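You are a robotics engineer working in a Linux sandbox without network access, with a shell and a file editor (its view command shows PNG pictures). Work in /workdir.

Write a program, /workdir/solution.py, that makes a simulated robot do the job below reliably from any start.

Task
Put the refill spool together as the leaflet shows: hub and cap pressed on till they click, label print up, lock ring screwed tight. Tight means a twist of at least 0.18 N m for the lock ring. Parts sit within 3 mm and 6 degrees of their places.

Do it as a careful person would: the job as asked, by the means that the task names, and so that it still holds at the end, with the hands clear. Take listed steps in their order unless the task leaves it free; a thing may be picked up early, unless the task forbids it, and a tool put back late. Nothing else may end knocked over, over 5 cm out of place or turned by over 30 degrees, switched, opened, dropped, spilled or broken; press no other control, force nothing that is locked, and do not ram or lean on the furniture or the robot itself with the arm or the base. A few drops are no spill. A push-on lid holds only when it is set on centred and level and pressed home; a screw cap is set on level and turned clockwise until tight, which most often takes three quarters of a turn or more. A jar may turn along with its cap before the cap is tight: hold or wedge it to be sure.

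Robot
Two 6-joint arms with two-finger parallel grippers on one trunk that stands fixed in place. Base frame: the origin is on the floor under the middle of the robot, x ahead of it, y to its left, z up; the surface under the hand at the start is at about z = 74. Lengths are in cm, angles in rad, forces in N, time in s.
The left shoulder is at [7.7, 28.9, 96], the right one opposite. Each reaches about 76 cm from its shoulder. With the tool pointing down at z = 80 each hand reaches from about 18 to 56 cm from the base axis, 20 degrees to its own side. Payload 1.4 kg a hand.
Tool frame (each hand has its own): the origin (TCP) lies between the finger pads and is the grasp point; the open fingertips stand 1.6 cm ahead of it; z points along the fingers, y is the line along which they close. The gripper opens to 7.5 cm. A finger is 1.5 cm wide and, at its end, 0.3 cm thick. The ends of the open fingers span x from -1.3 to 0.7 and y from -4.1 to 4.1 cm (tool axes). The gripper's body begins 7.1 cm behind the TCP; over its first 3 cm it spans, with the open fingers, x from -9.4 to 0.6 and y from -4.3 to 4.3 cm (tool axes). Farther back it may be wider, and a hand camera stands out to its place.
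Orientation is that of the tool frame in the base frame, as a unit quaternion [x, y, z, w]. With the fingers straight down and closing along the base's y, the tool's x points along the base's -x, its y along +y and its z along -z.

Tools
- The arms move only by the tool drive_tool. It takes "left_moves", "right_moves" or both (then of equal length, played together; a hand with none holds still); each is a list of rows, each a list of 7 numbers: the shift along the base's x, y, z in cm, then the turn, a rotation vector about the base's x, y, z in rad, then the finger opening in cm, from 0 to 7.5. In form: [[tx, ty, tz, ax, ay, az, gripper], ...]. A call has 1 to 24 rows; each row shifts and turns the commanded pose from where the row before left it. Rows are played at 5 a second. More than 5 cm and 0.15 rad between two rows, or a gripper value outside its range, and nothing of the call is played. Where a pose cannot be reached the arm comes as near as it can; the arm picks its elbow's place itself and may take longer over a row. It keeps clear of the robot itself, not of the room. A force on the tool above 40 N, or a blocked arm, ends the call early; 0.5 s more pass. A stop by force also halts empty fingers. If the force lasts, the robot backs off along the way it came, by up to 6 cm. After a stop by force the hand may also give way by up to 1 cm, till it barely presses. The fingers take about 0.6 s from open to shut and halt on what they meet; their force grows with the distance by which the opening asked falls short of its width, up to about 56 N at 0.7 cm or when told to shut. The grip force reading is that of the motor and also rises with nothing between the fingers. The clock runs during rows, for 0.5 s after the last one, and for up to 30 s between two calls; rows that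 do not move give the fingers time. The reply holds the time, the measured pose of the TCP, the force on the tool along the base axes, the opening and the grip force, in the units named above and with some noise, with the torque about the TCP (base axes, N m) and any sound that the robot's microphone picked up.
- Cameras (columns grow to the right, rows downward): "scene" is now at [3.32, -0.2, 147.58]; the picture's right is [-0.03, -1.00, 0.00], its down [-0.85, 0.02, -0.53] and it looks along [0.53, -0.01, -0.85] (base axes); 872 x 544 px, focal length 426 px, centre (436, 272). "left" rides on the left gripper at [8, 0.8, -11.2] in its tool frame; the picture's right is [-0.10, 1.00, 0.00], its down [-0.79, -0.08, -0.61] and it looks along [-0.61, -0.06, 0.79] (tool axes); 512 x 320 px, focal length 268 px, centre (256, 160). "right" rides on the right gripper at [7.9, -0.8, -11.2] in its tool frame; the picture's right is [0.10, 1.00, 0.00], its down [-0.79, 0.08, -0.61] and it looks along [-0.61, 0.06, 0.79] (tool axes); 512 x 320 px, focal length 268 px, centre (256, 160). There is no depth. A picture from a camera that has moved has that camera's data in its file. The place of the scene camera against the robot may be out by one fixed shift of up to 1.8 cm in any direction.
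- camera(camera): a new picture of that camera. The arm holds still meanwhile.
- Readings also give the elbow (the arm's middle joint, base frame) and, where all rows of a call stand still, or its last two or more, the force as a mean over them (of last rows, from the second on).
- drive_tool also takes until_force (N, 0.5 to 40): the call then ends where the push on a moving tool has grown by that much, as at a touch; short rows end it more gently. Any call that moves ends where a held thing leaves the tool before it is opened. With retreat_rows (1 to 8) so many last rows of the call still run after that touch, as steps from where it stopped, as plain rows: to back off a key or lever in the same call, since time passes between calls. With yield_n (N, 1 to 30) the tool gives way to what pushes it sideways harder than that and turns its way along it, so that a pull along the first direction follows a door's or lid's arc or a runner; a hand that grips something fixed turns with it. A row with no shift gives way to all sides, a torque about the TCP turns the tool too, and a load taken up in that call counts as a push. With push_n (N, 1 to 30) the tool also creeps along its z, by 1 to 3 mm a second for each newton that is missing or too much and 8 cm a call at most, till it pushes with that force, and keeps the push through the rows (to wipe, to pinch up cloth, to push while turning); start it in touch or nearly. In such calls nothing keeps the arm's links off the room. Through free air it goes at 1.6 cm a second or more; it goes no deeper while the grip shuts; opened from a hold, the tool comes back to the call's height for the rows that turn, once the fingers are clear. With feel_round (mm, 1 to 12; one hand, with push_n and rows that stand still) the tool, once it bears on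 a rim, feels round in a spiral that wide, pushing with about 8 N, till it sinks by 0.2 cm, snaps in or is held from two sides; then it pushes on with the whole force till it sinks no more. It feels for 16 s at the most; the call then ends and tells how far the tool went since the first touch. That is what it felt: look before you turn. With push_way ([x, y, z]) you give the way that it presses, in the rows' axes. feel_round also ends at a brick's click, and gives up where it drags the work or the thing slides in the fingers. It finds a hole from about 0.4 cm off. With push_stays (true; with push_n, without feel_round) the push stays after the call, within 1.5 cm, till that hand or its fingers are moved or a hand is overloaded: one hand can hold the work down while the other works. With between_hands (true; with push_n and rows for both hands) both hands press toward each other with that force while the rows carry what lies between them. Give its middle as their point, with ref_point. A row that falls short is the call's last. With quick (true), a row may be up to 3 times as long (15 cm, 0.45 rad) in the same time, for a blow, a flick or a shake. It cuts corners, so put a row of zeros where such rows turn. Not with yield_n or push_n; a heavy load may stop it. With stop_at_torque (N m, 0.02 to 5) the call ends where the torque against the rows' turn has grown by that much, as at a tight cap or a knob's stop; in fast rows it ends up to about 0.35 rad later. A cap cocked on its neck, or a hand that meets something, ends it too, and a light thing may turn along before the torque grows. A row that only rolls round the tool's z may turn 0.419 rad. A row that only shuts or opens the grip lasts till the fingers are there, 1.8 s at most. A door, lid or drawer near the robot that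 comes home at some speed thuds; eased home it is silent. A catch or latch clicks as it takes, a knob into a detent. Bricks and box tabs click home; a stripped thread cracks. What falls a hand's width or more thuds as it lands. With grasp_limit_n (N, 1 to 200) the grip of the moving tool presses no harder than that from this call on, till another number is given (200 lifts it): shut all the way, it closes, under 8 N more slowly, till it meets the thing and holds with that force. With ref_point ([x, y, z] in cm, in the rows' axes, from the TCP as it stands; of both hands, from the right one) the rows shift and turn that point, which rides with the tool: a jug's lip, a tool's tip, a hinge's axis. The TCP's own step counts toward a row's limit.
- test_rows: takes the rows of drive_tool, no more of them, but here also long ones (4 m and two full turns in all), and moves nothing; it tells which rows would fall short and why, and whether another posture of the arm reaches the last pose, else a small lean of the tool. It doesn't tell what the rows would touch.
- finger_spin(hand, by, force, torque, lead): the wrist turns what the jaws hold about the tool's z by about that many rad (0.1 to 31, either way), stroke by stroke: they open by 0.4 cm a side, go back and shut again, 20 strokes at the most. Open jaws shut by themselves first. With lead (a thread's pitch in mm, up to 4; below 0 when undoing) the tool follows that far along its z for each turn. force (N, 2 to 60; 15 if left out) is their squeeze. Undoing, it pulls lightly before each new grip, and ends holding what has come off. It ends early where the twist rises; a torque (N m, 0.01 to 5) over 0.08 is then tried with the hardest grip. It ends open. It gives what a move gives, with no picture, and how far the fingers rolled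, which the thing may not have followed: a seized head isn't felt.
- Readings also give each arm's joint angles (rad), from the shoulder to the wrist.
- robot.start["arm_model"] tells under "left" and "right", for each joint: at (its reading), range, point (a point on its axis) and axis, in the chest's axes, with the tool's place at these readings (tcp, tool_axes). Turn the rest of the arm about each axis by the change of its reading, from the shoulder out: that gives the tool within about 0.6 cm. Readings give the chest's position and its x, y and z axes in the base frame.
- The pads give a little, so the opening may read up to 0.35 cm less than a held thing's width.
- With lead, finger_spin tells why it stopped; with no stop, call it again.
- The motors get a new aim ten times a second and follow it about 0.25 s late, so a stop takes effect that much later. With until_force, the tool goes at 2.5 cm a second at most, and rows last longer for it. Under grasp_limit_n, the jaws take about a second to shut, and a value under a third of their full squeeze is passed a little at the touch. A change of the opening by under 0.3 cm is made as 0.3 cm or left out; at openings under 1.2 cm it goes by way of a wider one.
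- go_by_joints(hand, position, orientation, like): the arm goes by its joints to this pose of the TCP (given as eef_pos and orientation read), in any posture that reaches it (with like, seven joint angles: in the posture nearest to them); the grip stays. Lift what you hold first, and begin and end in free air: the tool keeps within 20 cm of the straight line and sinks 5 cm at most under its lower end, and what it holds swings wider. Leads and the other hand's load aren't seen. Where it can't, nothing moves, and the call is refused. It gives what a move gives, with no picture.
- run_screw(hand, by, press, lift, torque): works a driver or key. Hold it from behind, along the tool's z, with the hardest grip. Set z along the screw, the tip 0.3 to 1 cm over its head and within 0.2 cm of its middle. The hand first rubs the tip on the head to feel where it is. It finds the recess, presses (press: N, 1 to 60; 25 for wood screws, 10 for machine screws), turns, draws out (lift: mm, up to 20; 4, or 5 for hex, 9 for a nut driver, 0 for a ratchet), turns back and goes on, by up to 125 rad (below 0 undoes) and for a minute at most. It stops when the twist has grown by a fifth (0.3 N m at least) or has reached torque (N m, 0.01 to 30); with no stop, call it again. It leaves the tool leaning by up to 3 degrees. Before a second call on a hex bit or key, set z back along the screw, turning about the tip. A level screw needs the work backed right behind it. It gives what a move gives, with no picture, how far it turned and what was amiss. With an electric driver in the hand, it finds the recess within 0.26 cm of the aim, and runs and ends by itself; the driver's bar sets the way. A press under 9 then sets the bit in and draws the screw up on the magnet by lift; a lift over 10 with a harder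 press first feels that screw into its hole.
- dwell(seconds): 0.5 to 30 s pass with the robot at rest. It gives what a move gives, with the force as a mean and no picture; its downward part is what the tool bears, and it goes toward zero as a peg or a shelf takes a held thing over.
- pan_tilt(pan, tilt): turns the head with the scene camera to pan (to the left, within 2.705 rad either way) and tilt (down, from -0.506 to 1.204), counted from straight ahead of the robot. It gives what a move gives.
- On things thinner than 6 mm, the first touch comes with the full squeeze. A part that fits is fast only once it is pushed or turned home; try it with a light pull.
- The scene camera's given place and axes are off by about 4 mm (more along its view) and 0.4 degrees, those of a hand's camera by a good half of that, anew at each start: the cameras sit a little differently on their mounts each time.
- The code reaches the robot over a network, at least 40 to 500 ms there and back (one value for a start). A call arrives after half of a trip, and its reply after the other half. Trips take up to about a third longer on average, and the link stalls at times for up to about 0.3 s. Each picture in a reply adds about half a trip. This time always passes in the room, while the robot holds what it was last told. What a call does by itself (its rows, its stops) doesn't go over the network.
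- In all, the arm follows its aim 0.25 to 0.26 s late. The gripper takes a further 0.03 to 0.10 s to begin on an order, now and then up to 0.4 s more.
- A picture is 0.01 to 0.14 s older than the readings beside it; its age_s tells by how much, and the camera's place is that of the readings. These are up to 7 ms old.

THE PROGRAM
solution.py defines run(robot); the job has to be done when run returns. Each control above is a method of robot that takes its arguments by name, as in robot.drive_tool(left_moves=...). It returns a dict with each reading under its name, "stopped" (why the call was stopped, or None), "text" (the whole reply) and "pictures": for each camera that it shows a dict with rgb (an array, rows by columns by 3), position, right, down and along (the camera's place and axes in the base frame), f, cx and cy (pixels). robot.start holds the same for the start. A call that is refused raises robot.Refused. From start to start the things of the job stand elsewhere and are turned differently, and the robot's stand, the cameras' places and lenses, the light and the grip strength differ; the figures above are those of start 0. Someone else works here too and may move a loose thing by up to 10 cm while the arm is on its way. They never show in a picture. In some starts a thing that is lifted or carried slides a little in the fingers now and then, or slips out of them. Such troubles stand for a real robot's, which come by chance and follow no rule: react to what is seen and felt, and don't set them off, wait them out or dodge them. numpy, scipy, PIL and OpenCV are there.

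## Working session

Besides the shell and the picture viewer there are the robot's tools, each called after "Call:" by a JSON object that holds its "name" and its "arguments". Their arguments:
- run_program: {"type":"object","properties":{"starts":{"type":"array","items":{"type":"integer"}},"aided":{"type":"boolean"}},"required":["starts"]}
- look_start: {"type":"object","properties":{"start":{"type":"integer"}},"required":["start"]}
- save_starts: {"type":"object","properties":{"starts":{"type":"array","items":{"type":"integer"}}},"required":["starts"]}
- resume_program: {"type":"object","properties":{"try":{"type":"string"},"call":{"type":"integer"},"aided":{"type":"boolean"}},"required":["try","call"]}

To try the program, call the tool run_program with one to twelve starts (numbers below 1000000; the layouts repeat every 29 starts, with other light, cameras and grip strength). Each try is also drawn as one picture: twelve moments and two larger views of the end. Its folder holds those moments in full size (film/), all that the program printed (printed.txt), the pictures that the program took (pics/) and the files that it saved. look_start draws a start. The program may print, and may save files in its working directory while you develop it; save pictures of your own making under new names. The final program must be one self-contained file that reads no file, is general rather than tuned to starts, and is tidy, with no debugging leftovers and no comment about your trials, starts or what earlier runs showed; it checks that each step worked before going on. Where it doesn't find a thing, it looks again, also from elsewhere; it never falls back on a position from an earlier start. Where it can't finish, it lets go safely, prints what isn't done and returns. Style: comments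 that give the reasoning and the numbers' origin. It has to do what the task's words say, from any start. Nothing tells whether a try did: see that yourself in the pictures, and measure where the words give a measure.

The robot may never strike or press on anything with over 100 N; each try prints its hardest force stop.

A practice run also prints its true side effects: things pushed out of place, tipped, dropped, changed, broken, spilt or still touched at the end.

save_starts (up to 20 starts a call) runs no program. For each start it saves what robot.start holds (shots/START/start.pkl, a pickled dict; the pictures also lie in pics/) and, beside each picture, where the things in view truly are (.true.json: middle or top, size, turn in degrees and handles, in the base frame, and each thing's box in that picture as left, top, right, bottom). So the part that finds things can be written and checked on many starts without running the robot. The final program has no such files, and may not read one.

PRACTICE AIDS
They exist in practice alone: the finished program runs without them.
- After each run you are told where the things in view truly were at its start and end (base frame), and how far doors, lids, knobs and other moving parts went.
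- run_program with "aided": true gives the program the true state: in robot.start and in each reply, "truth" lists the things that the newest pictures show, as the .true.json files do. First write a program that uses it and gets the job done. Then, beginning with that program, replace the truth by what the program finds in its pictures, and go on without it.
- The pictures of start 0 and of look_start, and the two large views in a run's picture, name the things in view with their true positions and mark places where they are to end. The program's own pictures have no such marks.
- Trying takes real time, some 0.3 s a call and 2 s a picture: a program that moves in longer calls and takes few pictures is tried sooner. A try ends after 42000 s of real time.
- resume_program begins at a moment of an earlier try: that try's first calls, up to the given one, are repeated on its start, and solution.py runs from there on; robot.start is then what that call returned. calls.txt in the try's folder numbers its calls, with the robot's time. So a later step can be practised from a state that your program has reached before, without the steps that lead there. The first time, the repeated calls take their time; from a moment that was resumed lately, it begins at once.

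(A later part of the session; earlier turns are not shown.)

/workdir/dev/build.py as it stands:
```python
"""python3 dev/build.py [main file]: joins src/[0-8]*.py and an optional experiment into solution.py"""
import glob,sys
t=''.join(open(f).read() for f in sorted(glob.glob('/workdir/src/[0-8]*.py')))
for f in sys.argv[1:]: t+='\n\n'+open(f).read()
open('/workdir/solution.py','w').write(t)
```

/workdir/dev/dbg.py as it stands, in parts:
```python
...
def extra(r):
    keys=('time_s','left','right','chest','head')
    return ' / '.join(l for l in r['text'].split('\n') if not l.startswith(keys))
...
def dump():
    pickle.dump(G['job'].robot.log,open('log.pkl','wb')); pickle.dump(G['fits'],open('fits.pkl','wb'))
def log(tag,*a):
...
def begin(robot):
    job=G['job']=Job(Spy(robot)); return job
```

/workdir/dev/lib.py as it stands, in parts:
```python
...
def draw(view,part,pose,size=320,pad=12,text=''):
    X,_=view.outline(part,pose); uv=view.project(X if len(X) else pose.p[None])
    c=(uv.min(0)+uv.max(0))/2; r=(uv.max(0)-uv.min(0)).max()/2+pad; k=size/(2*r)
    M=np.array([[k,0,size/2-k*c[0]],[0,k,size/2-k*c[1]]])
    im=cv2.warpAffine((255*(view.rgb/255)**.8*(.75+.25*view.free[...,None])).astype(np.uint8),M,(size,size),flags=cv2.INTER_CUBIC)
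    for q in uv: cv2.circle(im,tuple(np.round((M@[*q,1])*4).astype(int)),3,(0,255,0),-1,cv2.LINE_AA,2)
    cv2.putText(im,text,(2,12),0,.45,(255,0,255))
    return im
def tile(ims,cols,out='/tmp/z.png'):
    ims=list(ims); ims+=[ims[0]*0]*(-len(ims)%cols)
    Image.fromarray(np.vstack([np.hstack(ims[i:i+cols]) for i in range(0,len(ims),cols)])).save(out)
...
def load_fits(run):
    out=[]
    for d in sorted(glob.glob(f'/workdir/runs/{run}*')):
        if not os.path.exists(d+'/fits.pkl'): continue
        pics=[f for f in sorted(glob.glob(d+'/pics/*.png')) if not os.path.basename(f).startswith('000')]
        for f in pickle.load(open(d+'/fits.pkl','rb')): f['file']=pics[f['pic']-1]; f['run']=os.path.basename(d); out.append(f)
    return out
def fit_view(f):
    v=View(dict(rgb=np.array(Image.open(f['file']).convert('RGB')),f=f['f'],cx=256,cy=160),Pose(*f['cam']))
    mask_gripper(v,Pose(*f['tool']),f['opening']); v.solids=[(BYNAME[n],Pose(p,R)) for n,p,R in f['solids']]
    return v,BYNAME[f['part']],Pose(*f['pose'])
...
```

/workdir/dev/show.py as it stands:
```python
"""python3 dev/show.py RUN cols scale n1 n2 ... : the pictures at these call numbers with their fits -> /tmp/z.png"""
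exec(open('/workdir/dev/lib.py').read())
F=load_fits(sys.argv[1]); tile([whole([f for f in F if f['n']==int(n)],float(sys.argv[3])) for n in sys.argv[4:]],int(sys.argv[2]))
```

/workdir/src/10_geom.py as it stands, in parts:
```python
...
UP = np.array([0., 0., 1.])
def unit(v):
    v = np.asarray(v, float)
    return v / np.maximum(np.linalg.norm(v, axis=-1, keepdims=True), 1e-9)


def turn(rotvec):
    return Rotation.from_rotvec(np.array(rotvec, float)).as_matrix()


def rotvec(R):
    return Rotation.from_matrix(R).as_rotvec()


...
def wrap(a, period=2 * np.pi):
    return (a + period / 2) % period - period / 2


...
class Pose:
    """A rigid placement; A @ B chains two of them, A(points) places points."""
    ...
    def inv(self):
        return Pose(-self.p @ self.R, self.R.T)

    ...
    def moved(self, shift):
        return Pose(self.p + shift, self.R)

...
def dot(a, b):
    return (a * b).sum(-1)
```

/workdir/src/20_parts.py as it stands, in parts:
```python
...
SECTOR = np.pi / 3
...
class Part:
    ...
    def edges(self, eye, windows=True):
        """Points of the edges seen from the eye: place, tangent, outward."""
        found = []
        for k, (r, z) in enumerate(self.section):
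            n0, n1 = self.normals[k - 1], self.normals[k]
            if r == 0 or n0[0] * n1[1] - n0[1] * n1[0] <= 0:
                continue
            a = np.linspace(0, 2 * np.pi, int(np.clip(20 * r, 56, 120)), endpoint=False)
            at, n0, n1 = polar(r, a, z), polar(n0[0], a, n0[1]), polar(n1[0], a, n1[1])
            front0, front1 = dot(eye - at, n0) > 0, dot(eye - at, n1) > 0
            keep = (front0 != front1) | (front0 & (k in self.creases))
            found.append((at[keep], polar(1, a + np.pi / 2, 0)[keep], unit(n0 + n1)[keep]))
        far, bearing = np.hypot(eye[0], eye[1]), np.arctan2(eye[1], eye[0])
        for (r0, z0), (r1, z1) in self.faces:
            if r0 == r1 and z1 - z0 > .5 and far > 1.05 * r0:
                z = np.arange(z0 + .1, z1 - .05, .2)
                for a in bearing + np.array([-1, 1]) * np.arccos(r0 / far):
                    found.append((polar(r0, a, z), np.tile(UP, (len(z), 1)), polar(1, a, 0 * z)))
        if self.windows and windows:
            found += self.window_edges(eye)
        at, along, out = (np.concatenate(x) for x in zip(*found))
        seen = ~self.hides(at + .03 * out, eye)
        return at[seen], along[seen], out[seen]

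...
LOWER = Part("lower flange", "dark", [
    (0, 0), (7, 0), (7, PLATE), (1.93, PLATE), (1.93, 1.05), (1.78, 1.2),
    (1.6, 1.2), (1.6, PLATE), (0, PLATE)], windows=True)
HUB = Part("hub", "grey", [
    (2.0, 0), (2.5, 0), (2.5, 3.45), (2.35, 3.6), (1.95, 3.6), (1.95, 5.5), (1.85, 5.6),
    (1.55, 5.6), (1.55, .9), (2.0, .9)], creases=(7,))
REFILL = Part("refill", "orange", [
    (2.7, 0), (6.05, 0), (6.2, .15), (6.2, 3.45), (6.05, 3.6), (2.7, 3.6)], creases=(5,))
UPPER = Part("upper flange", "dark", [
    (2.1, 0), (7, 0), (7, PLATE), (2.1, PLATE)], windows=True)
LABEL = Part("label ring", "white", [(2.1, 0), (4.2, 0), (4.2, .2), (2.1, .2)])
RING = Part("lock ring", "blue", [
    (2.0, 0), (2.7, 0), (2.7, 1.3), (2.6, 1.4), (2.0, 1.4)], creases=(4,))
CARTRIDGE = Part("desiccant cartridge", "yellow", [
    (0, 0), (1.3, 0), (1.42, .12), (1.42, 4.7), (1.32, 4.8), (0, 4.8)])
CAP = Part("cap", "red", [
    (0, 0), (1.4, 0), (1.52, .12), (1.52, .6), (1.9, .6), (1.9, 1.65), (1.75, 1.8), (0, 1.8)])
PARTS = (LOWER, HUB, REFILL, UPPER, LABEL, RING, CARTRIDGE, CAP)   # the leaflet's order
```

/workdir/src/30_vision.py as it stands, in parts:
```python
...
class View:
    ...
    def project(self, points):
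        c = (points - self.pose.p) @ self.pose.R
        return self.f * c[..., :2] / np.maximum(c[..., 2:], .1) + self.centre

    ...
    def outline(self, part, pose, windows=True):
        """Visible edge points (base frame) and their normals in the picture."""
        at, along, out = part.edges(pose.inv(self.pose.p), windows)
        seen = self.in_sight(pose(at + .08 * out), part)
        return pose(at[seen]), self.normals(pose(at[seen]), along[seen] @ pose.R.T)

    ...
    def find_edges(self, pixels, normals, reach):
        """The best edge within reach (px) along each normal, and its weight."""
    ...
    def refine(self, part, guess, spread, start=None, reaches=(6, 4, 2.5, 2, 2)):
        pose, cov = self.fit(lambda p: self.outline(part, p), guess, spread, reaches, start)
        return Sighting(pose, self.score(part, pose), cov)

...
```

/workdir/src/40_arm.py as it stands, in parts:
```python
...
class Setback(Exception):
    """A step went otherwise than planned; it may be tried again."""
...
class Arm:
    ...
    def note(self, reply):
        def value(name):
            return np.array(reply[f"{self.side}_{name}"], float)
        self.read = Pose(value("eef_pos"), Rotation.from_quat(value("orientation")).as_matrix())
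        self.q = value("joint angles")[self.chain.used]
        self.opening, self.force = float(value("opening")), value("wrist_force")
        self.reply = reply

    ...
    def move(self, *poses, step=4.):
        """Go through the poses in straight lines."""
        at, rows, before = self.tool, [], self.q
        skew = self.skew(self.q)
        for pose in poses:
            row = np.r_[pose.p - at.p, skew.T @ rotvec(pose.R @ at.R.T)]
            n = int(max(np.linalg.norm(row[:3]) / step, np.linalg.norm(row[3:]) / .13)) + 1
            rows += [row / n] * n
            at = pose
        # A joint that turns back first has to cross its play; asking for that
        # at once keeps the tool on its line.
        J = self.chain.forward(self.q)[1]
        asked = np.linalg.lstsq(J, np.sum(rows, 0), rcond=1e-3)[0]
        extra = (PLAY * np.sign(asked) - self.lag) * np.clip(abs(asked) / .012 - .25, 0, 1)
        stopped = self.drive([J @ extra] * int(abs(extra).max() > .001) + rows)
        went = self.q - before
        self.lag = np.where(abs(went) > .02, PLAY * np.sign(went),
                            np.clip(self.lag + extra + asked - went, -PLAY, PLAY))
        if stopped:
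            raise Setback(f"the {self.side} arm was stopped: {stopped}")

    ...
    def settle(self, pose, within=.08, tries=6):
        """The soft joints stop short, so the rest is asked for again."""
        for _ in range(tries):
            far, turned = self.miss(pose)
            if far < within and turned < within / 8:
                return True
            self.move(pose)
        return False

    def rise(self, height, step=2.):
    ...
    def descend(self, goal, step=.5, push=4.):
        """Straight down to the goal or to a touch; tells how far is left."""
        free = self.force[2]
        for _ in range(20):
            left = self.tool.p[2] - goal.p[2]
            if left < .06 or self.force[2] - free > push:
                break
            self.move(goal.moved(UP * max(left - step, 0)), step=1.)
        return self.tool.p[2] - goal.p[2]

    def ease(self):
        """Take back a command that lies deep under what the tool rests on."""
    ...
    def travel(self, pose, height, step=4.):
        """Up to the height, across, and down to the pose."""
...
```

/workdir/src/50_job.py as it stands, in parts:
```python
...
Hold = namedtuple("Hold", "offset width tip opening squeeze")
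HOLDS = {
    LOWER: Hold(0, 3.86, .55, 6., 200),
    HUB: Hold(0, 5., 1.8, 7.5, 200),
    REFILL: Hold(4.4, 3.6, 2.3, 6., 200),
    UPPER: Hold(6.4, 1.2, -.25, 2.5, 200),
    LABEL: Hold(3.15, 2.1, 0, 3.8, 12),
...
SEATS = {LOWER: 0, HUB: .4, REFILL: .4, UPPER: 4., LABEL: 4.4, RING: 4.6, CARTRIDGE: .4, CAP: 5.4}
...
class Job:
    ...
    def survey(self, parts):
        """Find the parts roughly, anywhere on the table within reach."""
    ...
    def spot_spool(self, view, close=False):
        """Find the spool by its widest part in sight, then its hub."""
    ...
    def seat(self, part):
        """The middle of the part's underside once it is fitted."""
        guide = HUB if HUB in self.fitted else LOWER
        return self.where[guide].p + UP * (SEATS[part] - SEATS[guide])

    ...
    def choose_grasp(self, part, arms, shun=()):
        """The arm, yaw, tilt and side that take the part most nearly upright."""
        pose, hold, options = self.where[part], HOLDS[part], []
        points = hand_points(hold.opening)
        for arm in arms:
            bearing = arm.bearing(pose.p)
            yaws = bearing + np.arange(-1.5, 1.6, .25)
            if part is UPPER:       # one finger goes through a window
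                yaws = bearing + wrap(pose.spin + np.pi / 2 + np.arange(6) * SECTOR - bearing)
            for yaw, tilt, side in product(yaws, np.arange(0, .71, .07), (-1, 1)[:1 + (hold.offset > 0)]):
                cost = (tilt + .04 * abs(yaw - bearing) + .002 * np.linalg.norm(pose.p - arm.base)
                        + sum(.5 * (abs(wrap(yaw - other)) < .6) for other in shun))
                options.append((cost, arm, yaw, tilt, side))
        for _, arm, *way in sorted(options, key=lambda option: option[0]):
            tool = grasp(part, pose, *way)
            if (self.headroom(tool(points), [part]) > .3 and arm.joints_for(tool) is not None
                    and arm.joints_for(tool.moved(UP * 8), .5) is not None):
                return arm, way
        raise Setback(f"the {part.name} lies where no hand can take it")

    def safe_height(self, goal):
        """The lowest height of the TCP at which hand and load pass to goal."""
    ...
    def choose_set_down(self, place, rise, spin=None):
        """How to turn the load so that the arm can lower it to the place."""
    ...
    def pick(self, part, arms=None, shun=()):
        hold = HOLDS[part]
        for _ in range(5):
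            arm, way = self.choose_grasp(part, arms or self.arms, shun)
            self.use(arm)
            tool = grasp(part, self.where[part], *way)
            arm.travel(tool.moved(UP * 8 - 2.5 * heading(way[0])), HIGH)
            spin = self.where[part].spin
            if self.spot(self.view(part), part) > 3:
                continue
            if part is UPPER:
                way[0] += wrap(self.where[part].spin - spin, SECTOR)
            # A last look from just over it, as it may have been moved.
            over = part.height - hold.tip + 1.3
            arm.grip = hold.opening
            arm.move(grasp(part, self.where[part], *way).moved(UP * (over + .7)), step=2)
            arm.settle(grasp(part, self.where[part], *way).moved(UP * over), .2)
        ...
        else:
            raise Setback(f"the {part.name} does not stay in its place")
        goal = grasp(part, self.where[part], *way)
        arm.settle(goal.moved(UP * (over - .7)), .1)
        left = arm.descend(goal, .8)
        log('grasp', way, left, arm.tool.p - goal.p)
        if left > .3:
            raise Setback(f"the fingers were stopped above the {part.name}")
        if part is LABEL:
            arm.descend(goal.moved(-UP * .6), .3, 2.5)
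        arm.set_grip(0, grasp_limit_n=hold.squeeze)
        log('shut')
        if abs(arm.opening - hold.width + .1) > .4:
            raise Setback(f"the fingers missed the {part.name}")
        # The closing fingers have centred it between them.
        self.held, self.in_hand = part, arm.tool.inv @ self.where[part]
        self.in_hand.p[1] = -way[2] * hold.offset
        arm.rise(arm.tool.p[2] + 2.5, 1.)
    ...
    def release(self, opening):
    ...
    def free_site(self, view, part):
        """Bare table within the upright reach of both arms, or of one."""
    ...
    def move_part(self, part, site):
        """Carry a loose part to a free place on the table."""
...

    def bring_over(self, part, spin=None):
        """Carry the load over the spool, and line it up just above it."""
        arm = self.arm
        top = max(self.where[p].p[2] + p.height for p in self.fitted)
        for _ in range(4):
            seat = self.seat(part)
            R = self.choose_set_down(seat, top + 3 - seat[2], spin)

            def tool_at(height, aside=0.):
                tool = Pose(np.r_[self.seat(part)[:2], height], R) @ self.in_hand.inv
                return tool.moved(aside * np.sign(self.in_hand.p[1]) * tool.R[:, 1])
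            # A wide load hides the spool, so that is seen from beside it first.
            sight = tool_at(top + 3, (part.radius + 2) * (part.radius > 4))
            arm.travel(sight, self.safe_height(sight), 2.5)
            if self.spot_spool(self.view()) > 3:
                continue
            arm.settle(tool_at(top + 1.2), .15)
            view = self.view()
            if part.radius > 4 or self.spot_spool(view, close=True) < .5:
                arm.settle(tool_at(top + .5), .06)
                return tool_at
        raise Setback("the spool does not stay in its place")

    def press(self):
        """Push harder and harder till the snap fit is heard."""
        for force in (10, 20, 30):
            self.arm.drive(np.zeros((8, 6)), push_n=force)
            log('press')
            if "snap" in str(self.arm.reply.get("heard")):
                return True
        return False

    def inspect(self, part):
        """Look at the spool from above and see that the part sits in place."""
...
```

View /tmp/z.png

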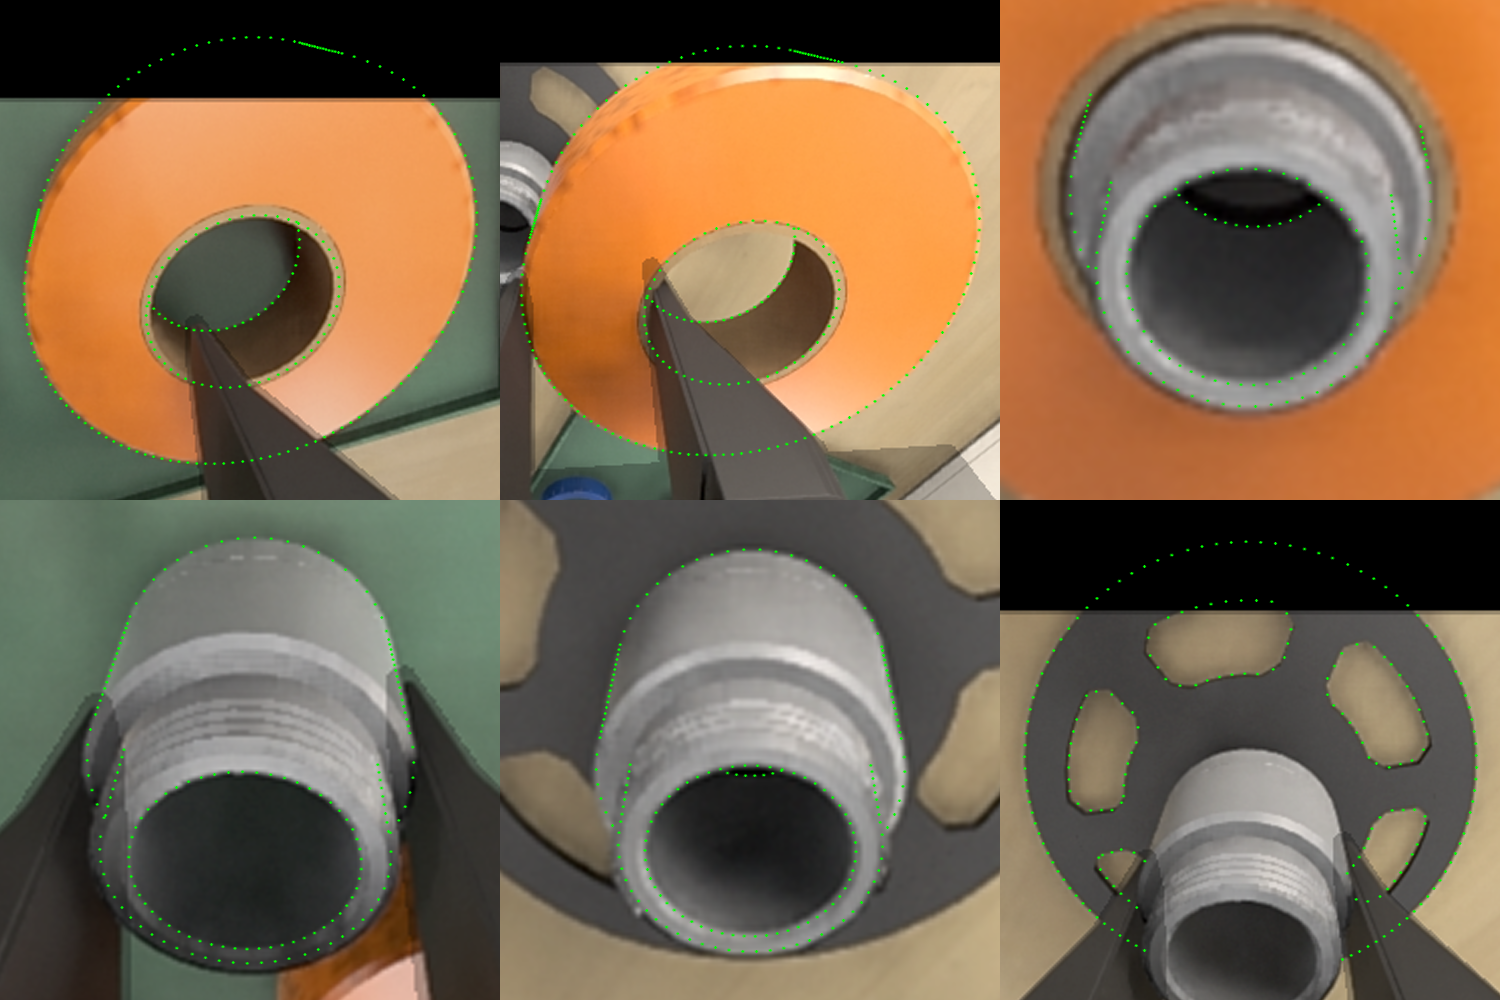

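```bash
cd /workdir; python3 - <<'E'
p='src/20_parts.py'; t=open(p).read()
t=t.replace("if r == 0 or n0[0] * n1[1] - n0[1] * n1[0] <= 0:","if r == 0 or n0[0] * n1[1] - n0[1] * n1[0] < -.01:")
t=t.replace('''    (2.0, 0), (2.5, 0), (2.5, 3.45), (2.35, 3.6), (1.95, 3.6), (1.95, 5.5), (1.85, 5.6),''','''    (2.0, 0), (2.5, 0), (2.5, 3.35), (2.3, 3.6), (2.0, 3.6), (2.0, 5.4), (1.82, 5.6),''')
t=t.replace('''    (2.7, 0), (6.05, 0), (6.2, .15), (6.2, 3.45), (6.05, 3.6), (2.7, 3.6)], creases=(5,))''','''    (2.6, 0), (6.05, 0), (6.2, .15), (6.2, 3.45), (6.05, 3.6), (2.87, 3.6), (2.6, 3.6)],
    creases=(5, 6))''')
open(p,'w').write(t)
p='src/40_arm.py'; t=open(p).read()
t=t.replace("np.clip(abs(asked) / .012 - .25, 0, 1)","np.clip(abs(asked) / .012 - .5, 0, .8)")
t=t.replace('''            self.move(pose)
        return False
''','''            self.move(self.toward(pose, .65 if far < .4 else 1))
        return False

    def toward(self, pose, share):
        """Part of the way: sticking joints overshoot a small step."""
        tool = self.tool
        return Pose(tool.p + share * (pose.p - tool.p),
                    turn(share * rotvec(pose.R @ tool.R.T)) @ tool.R)
''')
t=t.replace('''            self.move(goal.moved(UP * max(left - step, 0)), step=1.)
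''','''            aim = self.toward(goal, .6)
            aim.p[2] = goal.p[2] + max(left - step, 0)
            self.move(aim, step=1.)
''').replace("if left < .06 or","if left < .1 or")
open(p,'w').write(t)
p='src/50_job.py'; t=open(p).read()
t=t.replace("REFILL: Hold(4.4, 3.6, 2.3, 6., 200),","REFILL: Hold(4.3, 3.8, 2.4, 6., 200),").replace("UPPER: Hold(6.4, 1.2, -.25, 2.5, 200),","UPPER: Hold(4.55, 4.9, 0, 6.5, 200),")
t=t.replace('''            if part is UPPER:       # one finger goes through a window
                yaws = bearing + wrap(pose.spin + np.pi / 2 + np.arange(6) * SECTOR - bearing)
''','').replace('''            spin = self.where[part].spin
''','').replace('''            if part is UPPER:
                way[0] += wrap(self.where[part].spin - spin, SECTOR)
''','').replace("        if part is LABEL:\n            arm.descend(goal.moved(-UP * .6), .3, 2.5)","        if hold.tip == 0:\n            arm.descend(goal.moved(-UP * .6), .3, 2.5)\n            log('state', arm.tool.p - goal.p)")
a=t.index("    def bring_over("); b=t.index("    def press(")
t=t[:a]+'''    def over_spool(self, R, height, aside=0.):
        """The tool's pose that holds the load, turned as R, over the spool's
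        axis; height is its underside's over its seat."""
        tool = Pose(self.seat(self.held) + UP * height, R) @ self.in_hand.inv
        return tool.moved(aside * np.sign(self.in_hand.p[1]) * unit(tool.R[:, 1] * [1, 1, 0]))

    def bring_over(self, part, spin=None):
        """Carry the load over the spool, and line it up just above it."""
        arm = self.arm
        top = max(SEATS[p] + p.height for p in self.fitted) - SEATS[part]
        for _ in range(4):
            R = self.choose_set_down(self.seat(part), top + 3, spin)
            # A wide load hides the spool, so that is seen from beside it first.
            sight = self.over_spool(R, top + 3, (part.radius + 3) * (part.radius > 4))
            arm.travel(sight, self.safe_height(sight), 2.5)
            if self.spot_spool(self.view()) > 3:
                continue
            arm.settle(self.over_spool(R, top + 1.5), .15)
            view = self.view()
            if part.radius > 4 or self.spot_spool(view, close=True) < .5:
                return R, top
        raise Setback("the spool does not stay in its place")

    def hook(self, part):
        arm = self.arm
        R, top = self.bring_over(part, self.where[LOWER].spin if part is UPPER else None)
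        away = np.sign(self.in_hand.p[1]) * unit(self.over_spool(R, 0).R[:, 1] * [1, 1, 0])
        lean = .16
        R = turn(np.cross(UP, away) * lean) @ R
        low = top + .15 - 2.1 * lean
        arm.settle(self.over_spool(R, low + 1.2, .2), .1)
        self.view()
        arm.settle(self.over_spool(R, low + .8, .2), .06)
        log('state', arm.descend(self.over_spool(R, low, .2), .3, 3))
        self.view()
        arm.settle(self.over_spool(R, low, -.2), .1, 3)
        log('state', arm.tool.p - self.over_spool(R, low, -.2).p)
        self.view()
        self.release(HOLDS[part].width + .6)

'''+t[b:]
open(p,'w').write(t)
E
cat > dev/e2.py <<'E'
def run(robot):
    job=begin(robot)
    try:
        view=job.survey(PARTS); site=job.free_site(view,LOWER); log('site',site)
        job.move_part(LOWER,site); job.fitted=[LOWER]
        for part in PARTS[1:]:
            job.pick(part); arm=job.arm
            if part in (UPPER,LABEL): job.hook(part)
            else:
                R,top=job.bring_over(part)
                arm.settle(job.over_spool(R,top+.5),.06)
                left=arm.descend(job.over_spool(R,{REFILL:2.4,CARTRIDGE:2.1}.get(part,0))); log('state',left); job.view()
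                if part in(HUB,CAP): job.press()
                if part is RING:
                    arm.ease(); arm.note(robot.finger_spin(hand=arm.side,by=8,force=30,torque=.3,lead=2)); log('state'); print(extra(arm.reply))
                job.release(min(7.5,HOLDS[part].width+{REFILL:.4}.get(part,1.5)))
            job.inspect(part)
    except Setback as e: print('SETBACK',e)
    finally: dump()
E
python3 dev/build.py dev/dbg.py dev/e2.py
```

```text
(no output)
```

Call:
{"name": "run_program", "arguments": {"starts": [0,3], "aided": true}}

```text
start 0: the program ran to its end; ended at 423 s after 347 calls; force stops 0; side effects: rs ring is still touched; picture: runs/010_start0/film.png
truly, at the start (base frame, cm): lower flange middle [49.5, 4.4, 74.6], turned -85.0 degrees; filament refill middle [55.0, 38.2, 76.2], turned -91.0 degrees; upper flange middle [56.2, -20.4, 76.4], turned -94.0 degrees; label ring middle [45.3, -31.7, 76.3], turned -94.0 degrees; desiccant cartridge middle [54.4, 22.0, 76.8], turned 5.0 degrees; refill hub middle [44.0, 32.1, 77.2], turned 135.0 degrees; lock ring middle [43.4, -22.7, 75.1], turned 89.0 degrees; hub cap middle [53.2, -30.6, 75.3], turned 91.0 degrees; flange tray middle [51.9, -25.0, 75.1], turned -94.0 degrees; refill tray middle [51.9, 33.7, 74.6], turned -91.0 degrees
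truly, at the end (base frame, cm): lower flange middle [30.2, -3.0, 79.9], turned -39.0 degrees; filament refill middle [30.1, -2.9, 81.5], turned -137.0 degrees; upper flange middle [30.1, -2.8, 83.7], turned -49.0 degrees; label ring middle [30.1, -2.9, 84.0], turned -53.0 degrees; desiccant cartridge middle [30.1, -2.9, 82.1], turned 32.0 degrees; refill hub middle [30.1, -2.8, 82.5], turned 84.0 degrees; lock ring middle [30.0, -2.7, 85.6], turned 64.0 degrees; hub cap middle [53.2, -30.6, 75.3], turned 91.0 degrees; flange tray middle [51.9, -25.0, 75.1], turned -94.0 degrees; refill tray middle [51.9, 33.7, 74.6], turned -91.0 degrees
truly, parts that move: near end flap turns from 0 (shut) to 170 (open) degrees: 150 at the start, 150 to 150 on the way, 150 at the end
 43.3 -22.8  76.5] t0 s0.64 [ 43.89 -22.47  76.04] lean[ 2.2 -0.1]
278 r load lock r true [30.9 -4.1 83.8] t2 s0.52 [30.9  -2.93 83.67] lean[2.42 1.59]
278 r spot upper  true [31.5 -4.2 78.2] t0 s0.63 [31.03 -3.38 78.41] lean[ 0.   -0.44]
278 r neck hub true [31.4 -4.2 74.4] t0 s0.47 [30.99 -3.48 74.82] lean[-0.01 -0.01]
281 r load lock r true [30.8 -4.9 81.8] t5 s0.50 [30.95 -3.66 82.01] lean[-1.15 -1.35]
281 r spot upper  true [31.5 -4.2 78.2] t0 s0.81 [31.14 -3.37 78.52] lean[ 0.   -0.37]
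281 r neck hub true [31.4 -4.2 74.4] t0 s0.77 [31.04 -3.37 74.94] lean[-0.01  0.01]
288 r state 0.66 p[31.01 -3.31 81.76] F[0.1 0.6 4.6] Tz 0.02 op 5.32 gf 55.8 
289 r load lock r true [31.1 -4.7 79.8] t4 s0.67 [30.99 -3.27 79.77] lean[-0.18 -1.19]
290 r state p[31.43 -3.5  81.62] F[1.7 0.9 2.7] Tz 0.04 op 5.36 gf 29.7 heard: pop / fingers rolled: 1.03 / strokes: 1 / stopped: it has come off its thread and is still held
heard: pop / fingers rolled: 1.03 / strokes: 1 / stopped: it has come off its thread and is still held
295 r spot upper  true [31.1 -4.1 78.2] t0 s0.76 [30.48 -3.27 78.39] lean[ 0.05 -0.23]
295 r neck hub true [31.1 -4.1 74.4] t0 s0.61 [30.52 -3.34 74.8 ] lean[0.01 0.01]
295 r inspect lock r true [31.1 -4.1 79.7] t0 s0.80 [30.51 -3.1  78.97] lean[4.49 5.56] [-0.01  0.24 -0.03]
301 l spot desicc true [54.4 22.  74.4] t0 s0.97 [54.61 21.98 74.92] lean[-0.43 -0.3 ]
307 l spot desicc true [54.4 22.  74.4] t0 s0.98 [54.66 21.66 75.01] lean[-0.65  0.08]
316 l grasp [-1.45  0.   -1.  ] -0.08 [-0.03  0.   -0.08]
317 l shut p[54.57 21.6  79.9 ] F[-2.   1.1  0.8] Tz -0.03 op 2.85 gf 17.0 
319 l load desicc true [54.5 21.9 76.9] t0 s0.96 [54.74 21.69 77.56] lean[-0.72  0.65]
323 l load desicc true [31.1 -2.4 81.9] t3 s0.94 [30.3  -3.25 82.69] lean[-0.04 -0.87]
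323 l spot upper  true [31.1 -4.1 78.2] t0 s0.83 [30.35 -5.26 78.38] lean[-0.15  0.52]
323 l neck hub true [31.1 -4.1 74.4] t0 s0.55 [30.4  -5.1  74.78] lean[-0.    0.01]
326 l load desicc true [31.5 -4.  81. ] t3 s0.94 [30.43 -5.06 81.89] lean[-0.21 -0.42]
326 l spot upper  true [31.1 -4.1 78.2] t0 s0.63 [30.16 -5.48 78.44] lean[-0.13  0.38]
326 l neck hub true [31.1 -4.1 74.4] t0 s0.60 [30.2  -5.36 74.83] lean[-0. -0.]
337 l state 0.38 p[30.3  -5.58 82.12] F[0.3 0.1 5.3] Tz -0.02 op 2.81 gf 16.5 
338 l load desicc true [31.  -4.2 76.6] t3 s0.47 [30.13 -5.46 77.35] lean[0.08 1.79]
346 l spot upper  true [30.1 -2.8 83. ] t3 s0.18 [31.18 -8.01 78.48] lean[ 0.24 -0.04]
SETBACK the upper flange is not in sight

start 3: the program ran to its end; ended at 315 s after 268 calls; force stops 0; side effects: none; picture: runs/010_start3/film.png
truly, at the start (base frame, cm): lower flange middle [50.5, 5.2, 74.6], turned 67.0 degrees; filament refill middle [52.6, 47.9, 76.2], turned -86.0 degrees; upper flange middle [53.9, -15.5, 76.4], turned -87.0 degrees; label ring middle [44.3, -28.0, 76.3], turned -87.0 degrees; desiccant cartridge middle [50.8, 36.0, 76.8], turned -102.0 degrees; refill hub middle [41.4, 40.3, 77.2], turned 79.0 degrees; lock ring middle [40.2, -10.9, 75.1], turned 152.0 degrees; hub cap middle [65.0, -31.5, 75.2], turned -103.0 degrees; flange tray middle [50.1, -20.5, 75.1], turned -87.0 degrees; refill tray middle [49.9, 43.2, 74.6], turned -86.0 degrees
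truly, at the end (base frame, cm): lower flange middle [31.6, 2.0, 74.6], turned 50.0 degrees; filament refill middle [31.5, 2.1, 76.2], turned -96.0 degrees; upper flange middle [31.6, 2.0, 78.4], turned -10.0 degrees; label ring middle [31.6, 1.9, 78.7], turned -48.0 degrees; desiccant cartridge middle [50.8, 36.0, 76.8], turned -102.0 degrees; refill hub middle [31.6, 2.0, 77.2], turned 19.0 degrees; lock ring middle [38.9, -17.0, 75.1], turned 19.0 degrees; flange tray middle [48.7, -21.5, 75.1], turned -79.0 degrees; refill tray middle [49.9, 43.2, 74.6], turned -86.0 degrees; near end flap middle [40.0, 83.5, 74.1], turned to 150.0 degrees (shut 0.0, open 170.0)
truly, parts that move: near end flap turns from 0 (shut) to 170 (open) degrees: 150 at the start, 150 to 150 on the way, 150 at the end
 5.7] Tz -0.01 op 4.85 gf 52.4 
183 r load upper  true [31.5  2.3 78.1] t9 s0.90 [31.45  3.18 80.05] lean[-3.82  7.73]
189 r spot upper  true [31.6  2.  78.2] t0 s0.87 [31.32  3.23 78.68] lean[ 0.3  -0.48]
189 r neck hub true [31.6  2.  74.4] t0 s0.84 [31.29  3.07 75.08] lean[-0.01 -0.01]
189 r inspect upper  true [31.6  2.  78.2] t0 s0.93 [31.32  3.24 78.68] lean[ 0.4  -0.53] [ 0.03  0.17 -0.  ]
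193 r spot label  true [ 44.3 -28.   76.2] t0 s0.99 [ 44.33 -27.87  76.21] lean[0.44 0.33]
201 r spot label  true [ 44.3 -28.   76.2] t0 s0.98 [ 44.34 -27.97  76.26] lean[0.59 0.43]
208 r grasp [ 0.07  0.   -1.  ] 0.06 [ 0.11 -0.06  0.06]
209 r state [ 0.11 -0.05 -0.13] p[ 44.78 -31.15  77.73] F[ 2.1 -0.8  4.3] Tz -0.03 op 3.84 gf 0.0 
210 r shut p[ 44.73 -30.97  77.68] F[0.  0.7 2.6] Tz -0.05 op 2.12 gf 13.5 
213 r load label  true [ 44.5 -27.9  78.4] t0 s0.95 [ 44.58 -27.84  78.6 ] lean[1.05 0.73]
217 r load label  true [26.3  6.9 82.9] t1 s0.94 [26.01  8.04 83.49] lean[0.08 0.12]
217 r spot upper  true [31.6  2.  78.2] t0 s0.80 [31.29  3.29 78.65] lean[ 0.28 -0.61]
217 r neck hub true [31.6  2.  74.4] t0 s0.86 [31.22  3.16 75.05] lean[-0.   -0.01]
220 r load label  true [31.3  2.1 81.7] t0 s0.97 [31.21  3.05 82.17] lean[0.22 0.08]
226 r load label  true [31.3  2.2 80.4] t9 s0.96 [31.12  3.3  81.67] lean[-6.57  6.27]
236 r state 0.03 p[33.23  1.3  82.43] F[1.8 1.9 0.9] Tz -0.01 op 2.12 gf 13.2 
237 r load label  true [31.4  2.3 79.2] t10 s0.98 [31.26  3.32 80.42] lean[-6.87  6.14]
240 r state [-0.03 -0.12 -0.25] p[33.35  0.85 82.17] F[ 0.1 -0.5 -0.5] Tz 0.02 op 2.12 gf 13.4 
241 r load label  true [31.6  1.9 79. ] t9 s0.95 [31.46  2.88 80.26] lean[-6.87  5.9 ]
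246 r spot upper  true [31.6  2.  78.2] t0 s0.81 [31.31  3.22 78.66] lean[ 0.41 -0.43]
246 r neck hub true [31.6  2.  74.4] t0 s0.77 [31.23  3.07 75.06] lean[ 0.   -0.01]
246 r inspect label  true [31.6  1.9 78.6] t0 s0.98 [31.34  3.14 78.99] lean[ 0.72 -0.25] [ 0.12  0.06 -0.07]
249 r spot lock r true [ 40.2 -10.9  74.4] t0 s0.80 [40.49 -9.92 74.08] lean[-0.02  0.17]
252 r spot lock r true [ 40.2 -10.9  74.4] t0 s0.59 [40.73 -9.75 73.92] lean[0.34 0.14]
260 r grasp [ 0.5  0.  -1. ] 0.08 [-0.    0.01  0.08]
261 r shut p[40.85 -9.48 76.08] F[1.  0.  1.1] Tz -0.09 op 5.56 gf 53.2 
264 r load lock r true [ 39.6 -11.1  76.5] t5 s0.13 [40.64 -9.59 76.34] lean[1.66 0.12]
268 r load lock r true [ 38.9 -17.   74.4] t0 s0.00 [31.31  2.86 83.5 ] lean[-0.63  0.66]
SETBACK the lock ring has slipped out of the fingers
```

```bash
cd /workdir
sed -n '/spot lock/,$p' runs/010_start0/printed.txt | head -8 | cut -c1-160; python3 dev/show.py 010_start3 3 1 249 252 264 189 237 246
```

```text
260 r spot lock r true [ 43.4 -22.7  74.4] t0 s0.94 [ 43.55 -22.57  74.32] lean[-0.42 -0.31]
263 r spot lock r true [ 43.4 -22.7  74.4] t0 s0.73 [ 43.85 -22.41  73.93] lean[ 0.15 -0.02]
271 r grasp [ 0.15  0.   -1.  ] -0.06 [ 0.05  0.   -0.06]
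272 r shut p[ 43.97 -22.51  75.95] F[-1.5 -0.3  2.1] Tz -0.02 op 5.32 gf 55.9 
274 r load lock r true [ 43.3 -22.8  76.5] t0 s0.64 [ 43.89 -22.47  76.04] lean[ 2.2 -0.1]
278 r load lock r true [30.9 -4.1 83.8] t2 s0.52 [30.9  -2.93 83.67] lean[2.42 1.59]
278 r spot upper  true [31.5 -4.2 78.2] t0 s0.63 [31.03 -3.38 78.41] lean[ 0.   -0.44]
278 r neck hub true [31.4 -4.2 74.4] t0 s0.47 [30.99 -3.48 74.82] lean[-0.01 -0.01]
```

View /tmp/z.png

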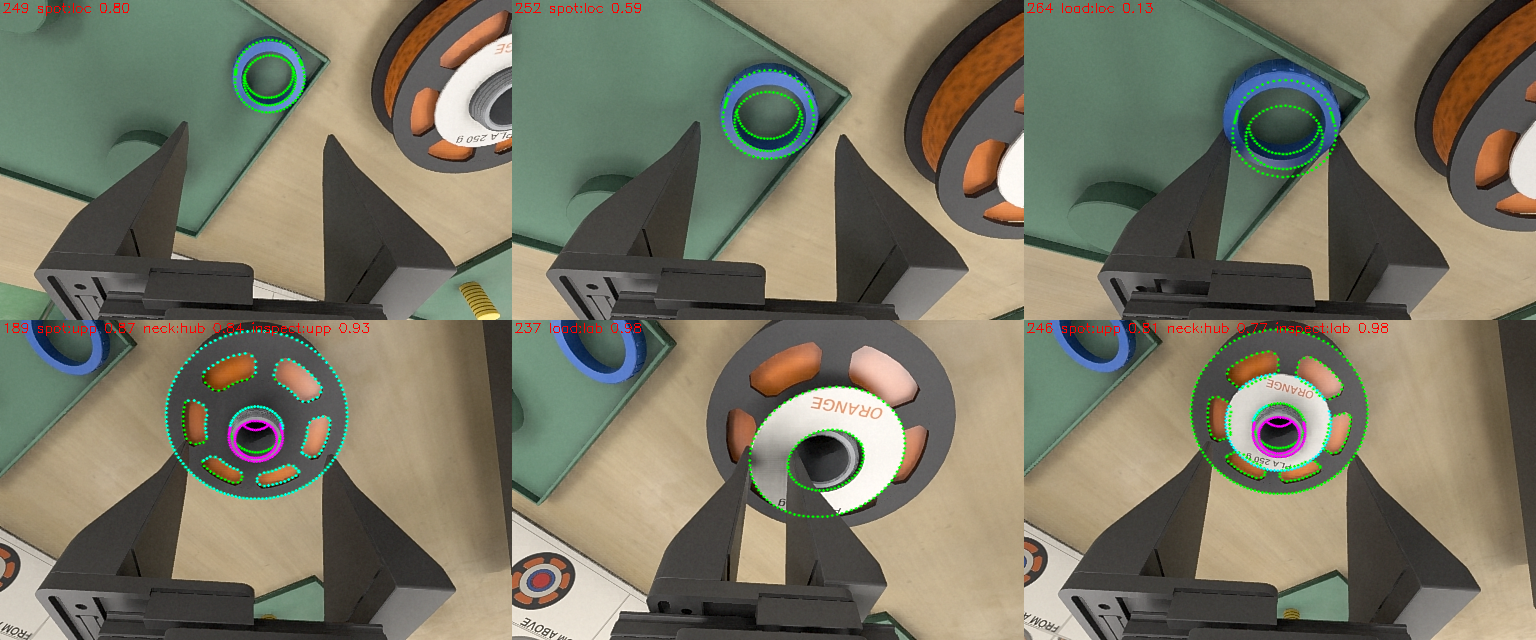

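```bash
cd /workdir; python3 - <<'E'
p='src/20_parts.py'; t=open(p).read()
t=t.replace('''    (2.0, 0), (2.7, 0), (2.7, 1.3), (2.6, 1.4), (2.0, 1.4)], creases=(4,))''','''    (2.05, 0), (2.74, 0), (2.74, 1.4), (2.05, 1.4)], creases=(2, 3))''')
t=t.replace("(0, 0), (1.3, 0), (1.42, .12), (1.42, 4.7), (1.32, 4.8), (0, 4.8)])","(0, 0), (1.3, 0), (1.45, .15), (1.45, 4.7), (1.35, 4.8), (0, 4.8)])")
t=t.replace("(1.9, 1.65), (1.75, 1.8), (0, 1.8)])","(1.9, 1.65), (1.75, 1.8), (0, 1.8)],\n    creases=(5,))")
open(p,'w').write(t)
E
cat > dev/calsec.py <<'E'
exec(open('/workdir/dev/lib.py').read())
import itertools
F=sum((load_fits(r) for r in sys.argv[2:]),[]); part=[p for p in PARTS if p.name.startswith(sys.argv[1])][0]
seen=set(); items=[]
for f in F:
    if f['part']!=part.name or (f['run'],f['n']) in seen or f['score']<.45: continue
    seen.add((f['run'],f['n'])); v,_,pose=fit_view(f); ray=unit(pose.p-v.pose.p)
    lean=.03 if f['tag']=='load' else .007
    s=max((v.refine(part,pose,[.5,.5,.5,lean,lean,.05],start=pose.moved(ray*d+UP*e)) for d in(-.6,0,.6) for e in(-.25,0,.25)),key=lambda s:s.score)
    if s.score>.6: items.append([f,v,s.pose,lean,s.score])
items=items[::max(1,len(items)//24)]
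print(len(items),'scores',np.round([i[4] for i in items],2))
keys=[tuple(c) for c in part.section]; n=2*len(keys); H=np.zeros((n,n)); g=np.zeros(n); cnt=np.zeros(len(keys))
for f,v,pose,lean,_ in items:
    at,nr=v.outline(part,pose); edge,w=v.find_edges(v.project(at),nr,3); own=pose.inv(at); r=np.hypot(*own[:,:2].T)
    c=(at-v.pose.p)@v.pose.R; miss=dot(edge-v.project(at),nr)
    slope=(np.c_[nr,-dot(nr,c[:,:2])/c[:,2]]*v.f/c[:,2:])@v.pose.R.T
    rad=unit(own*[1,1,0])@pose.R.T; A=np.zeros((len(at),n))
    for i in range(len(at)):
        d=np.hypot(part.section[:,0]-r[i],part.section[:,1]-own[i,2]); k=d.argmin()
        if d[k]<.01: A[i,2*k]=slope[i]@rad[i]; A[i,2*k+1]=slope[i]@pose.axis; cnt[k]+=w[i]
        elif abs(part.section[:,0]-r[i]).min()<.001: k=(abs(part.section[:,0]-r[i])*100+d).argmin(); A[i,2*k]=slope[i]@rad[i]
    J=np.c_[slope,np.cross(at-pose.p,slope)]; w=w/(1+(miss/1.5)**2)**2/.5
    S=np.linalg.inv(J.T@(J*w[:,None])+np.diag(1/np.array([.5,.5,.5,lean,lean,.05])**2)); B=A.T@(J*w[:,None])
    H+=A.T@(A*w[:,None])-B@S@B.T; g+=A.T@(w*miss)-B@S@(J.T@(w*miss))
pr=np.ones(n)/.1**2
for k,(r,z) in enumerate(keys):
    if r==part.radius: pr[2*k]=1/.003**2
    if z==part.height: pr[2*k+1]=1/.003**2
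C=np.linalg.inv(H+np.diag(pr)); d=C@g
for k,(r,z) in enumerate(keys):
    if cnt[k]: print(k,(float(r),float(z)),'->',round(r+d[2*k],2),round(z+d[2*k+1],2),'sd',np.sqrt(np.diag(C))[2*k:2*k+2].round(3),int(cnt[k]))
tile([draw(v,part,pose,380,text=f"{f['n']} {s:.2f}") for f,v,pose,_,s in items[::max(1,len(items)//4)][:4]],4,f'/tmp/sec_{sys.argv[1]}.png')
E
for p in lock refill hub desic upper label lower; do echo == $p; python3 dev/calsec.py $p 009 010; done; python3 -c "
from PIL import Image; import numpy as np
Image.fromarray(np.vstack([np.array(Image.open(f'/tmp/sec_{p}.png')) for p in('lock','refill','desic')])).save('/tmp/z.png')"
```

```text
== lock
9 scores [0.95 0.93 0.91 0.71 0.87 0.88 0.93 0.94 0.93]
0 (2.05, 0.0) -> 2.08 0.04 sd [0.01  0.024] 223
1 (2.74, 0.0) -> 2.74 0.05 sd [0.003 0.019] 193
2 (2.74, 1.4) -> 2.74 1.4 sd [0.003 0.003] 426
3 (2.05, 1.4) -> 2.06 1.4 sd [0.003 0.003] 462
== refill
18 scores [0.85 0.93 0.75 0.9  0.92 0.9  0.66 0.89 0.94 0.91 0.91 0.92 0.9  0.72 0.66 0.81 0.88 0.68]
0 (2.6, 0.0) -> 2.59 0.07 sd [0.013 0.028] 274
2 (6.2, 0.15) -> 6.2 0.19 sd [0.003 0.027] 352
3 (6.2, 3.45) -> 6.2 3.38 sd [0.003 0.007] 1013
4 (6.05, 3.6) -> 5.99 3.6 sd [0.011 0.003] 148
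5 (2.87, 3.6) -> 2.89 3.6 sd [0.003 0.003] 772
6 (2.6, 3.6) -> 2.57 3.6 sd [0.003 0.003] 741
== hub
34 scores [0.78 0.81 0.85 0.9  0.95 0.91 0.84 0.87 0.79 0.82 0.79 0.92 0.92 0.91 0.78 0.9  0.71 0.87 0.86 0.85 0.79 0.85 0.81 0.79 0.82 0.86 0.9  0.87 0.85 0.84 0.7
 0.84 0.85 0.81]
0 (2.0, 0.0) -> 2.0 0.01 sd [0.048 0.09 ] 13
1 (2.5, 0.0) -> 2.5 0.05 sd [0.003 0.02 ] 387
2 (2.5, 3.35) -> 2.5 3.54 sd [0.003 0.034] 150
5 (2.0, 5.4) -> 1.98 5.48 sd [0.005 0.01 ] 739
6 (1.82, 5.6) -> 1.8 5.6 sd [0.008 0.003] 132
7 (1.55, 5.6) -> 1.54 5.6 sd [0.003 0.003] 1737
8 (1.55, 0.9) -> 1.59 0.8 sd [0.027 0.054] 166
== desic
5 scores [0.97 0.98 0.96 0.94 0.93]
2 (1.45, 0.15) -> 1.45 0.13 sd [0.003 0.073] 123
3 (1.45, 4.7) -> 1.45 4.71 sd [0.003 0.071] 109
== upper
29 scores [0.82 0.82 0.8  0.81 0.84 0.94 0.93 0.93 0.92 0.89 0.9  0.84 0.81 0.63 0.8  0.76 0.83 0.64 0.83 0.83 0.87 0.93 0.92 0.92 0.88 0.9  0.87 0.8  0.81]
0 (2.1, 0.0) -> 2.1 0.02 sd [0.005 0.009] 557
1 (7.0, 0.0) -> 7.0 0.04 sd [0.002 0.017] 520
2 (7.0, 0.4) -> 6.99 0.39 sd [0.002 0.002] 1900
3 (2.1, 0.4) -> 2.09 0.4 sd [0.003 0.003] 532
== label
18 scores [0.99 0.99 0.98 0.95 0.96 0.99 0.99 0.95 0.98 0.99 0.98 0.95 0.94 0.97 0.96 0.98 0.95 0.98]
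0 (2.1, 0.0) -> 2.08 0.16 sd [0.006 0.016] 330
1 (4.2, 0.0) -> 4.2 0.05 sd [0.003 0.02 ] 480
2 (4.2, 0.2) -> 4.2 0.2 sd [0.003 0.003] 729
3 (2.1, 0.2) -> 2.08 0.2 sd [0.005 0.003] 315
== lower
26 scores [0.89 0.86 0.89 0.9  0.9  0.96 0.67 0.73 0.9  0.75 0.87 0.86 0.86 0.85 0.95 0.95 0.68 0.74 0.87 0.82 0.82 0.86 0.91 0.95 0.66 0.63]
1 (7.0, 0.0) -> 7.0 0.02 sd [0.002 0.026] 196
2 (7.0, 0.4) -> 7.0 0.37 sd [0.002 0.005] 1658
4 (1.93, 1.05) -> 1.91 1.02 sd [0.007 0.015] 382
5 (1.78, 1.2) -> 1.6 1.2 sd [0.041 0.003] 24
6 (1.6, 1.2) -> 1.59 1.2 sd [0.003 0.003] 400
```

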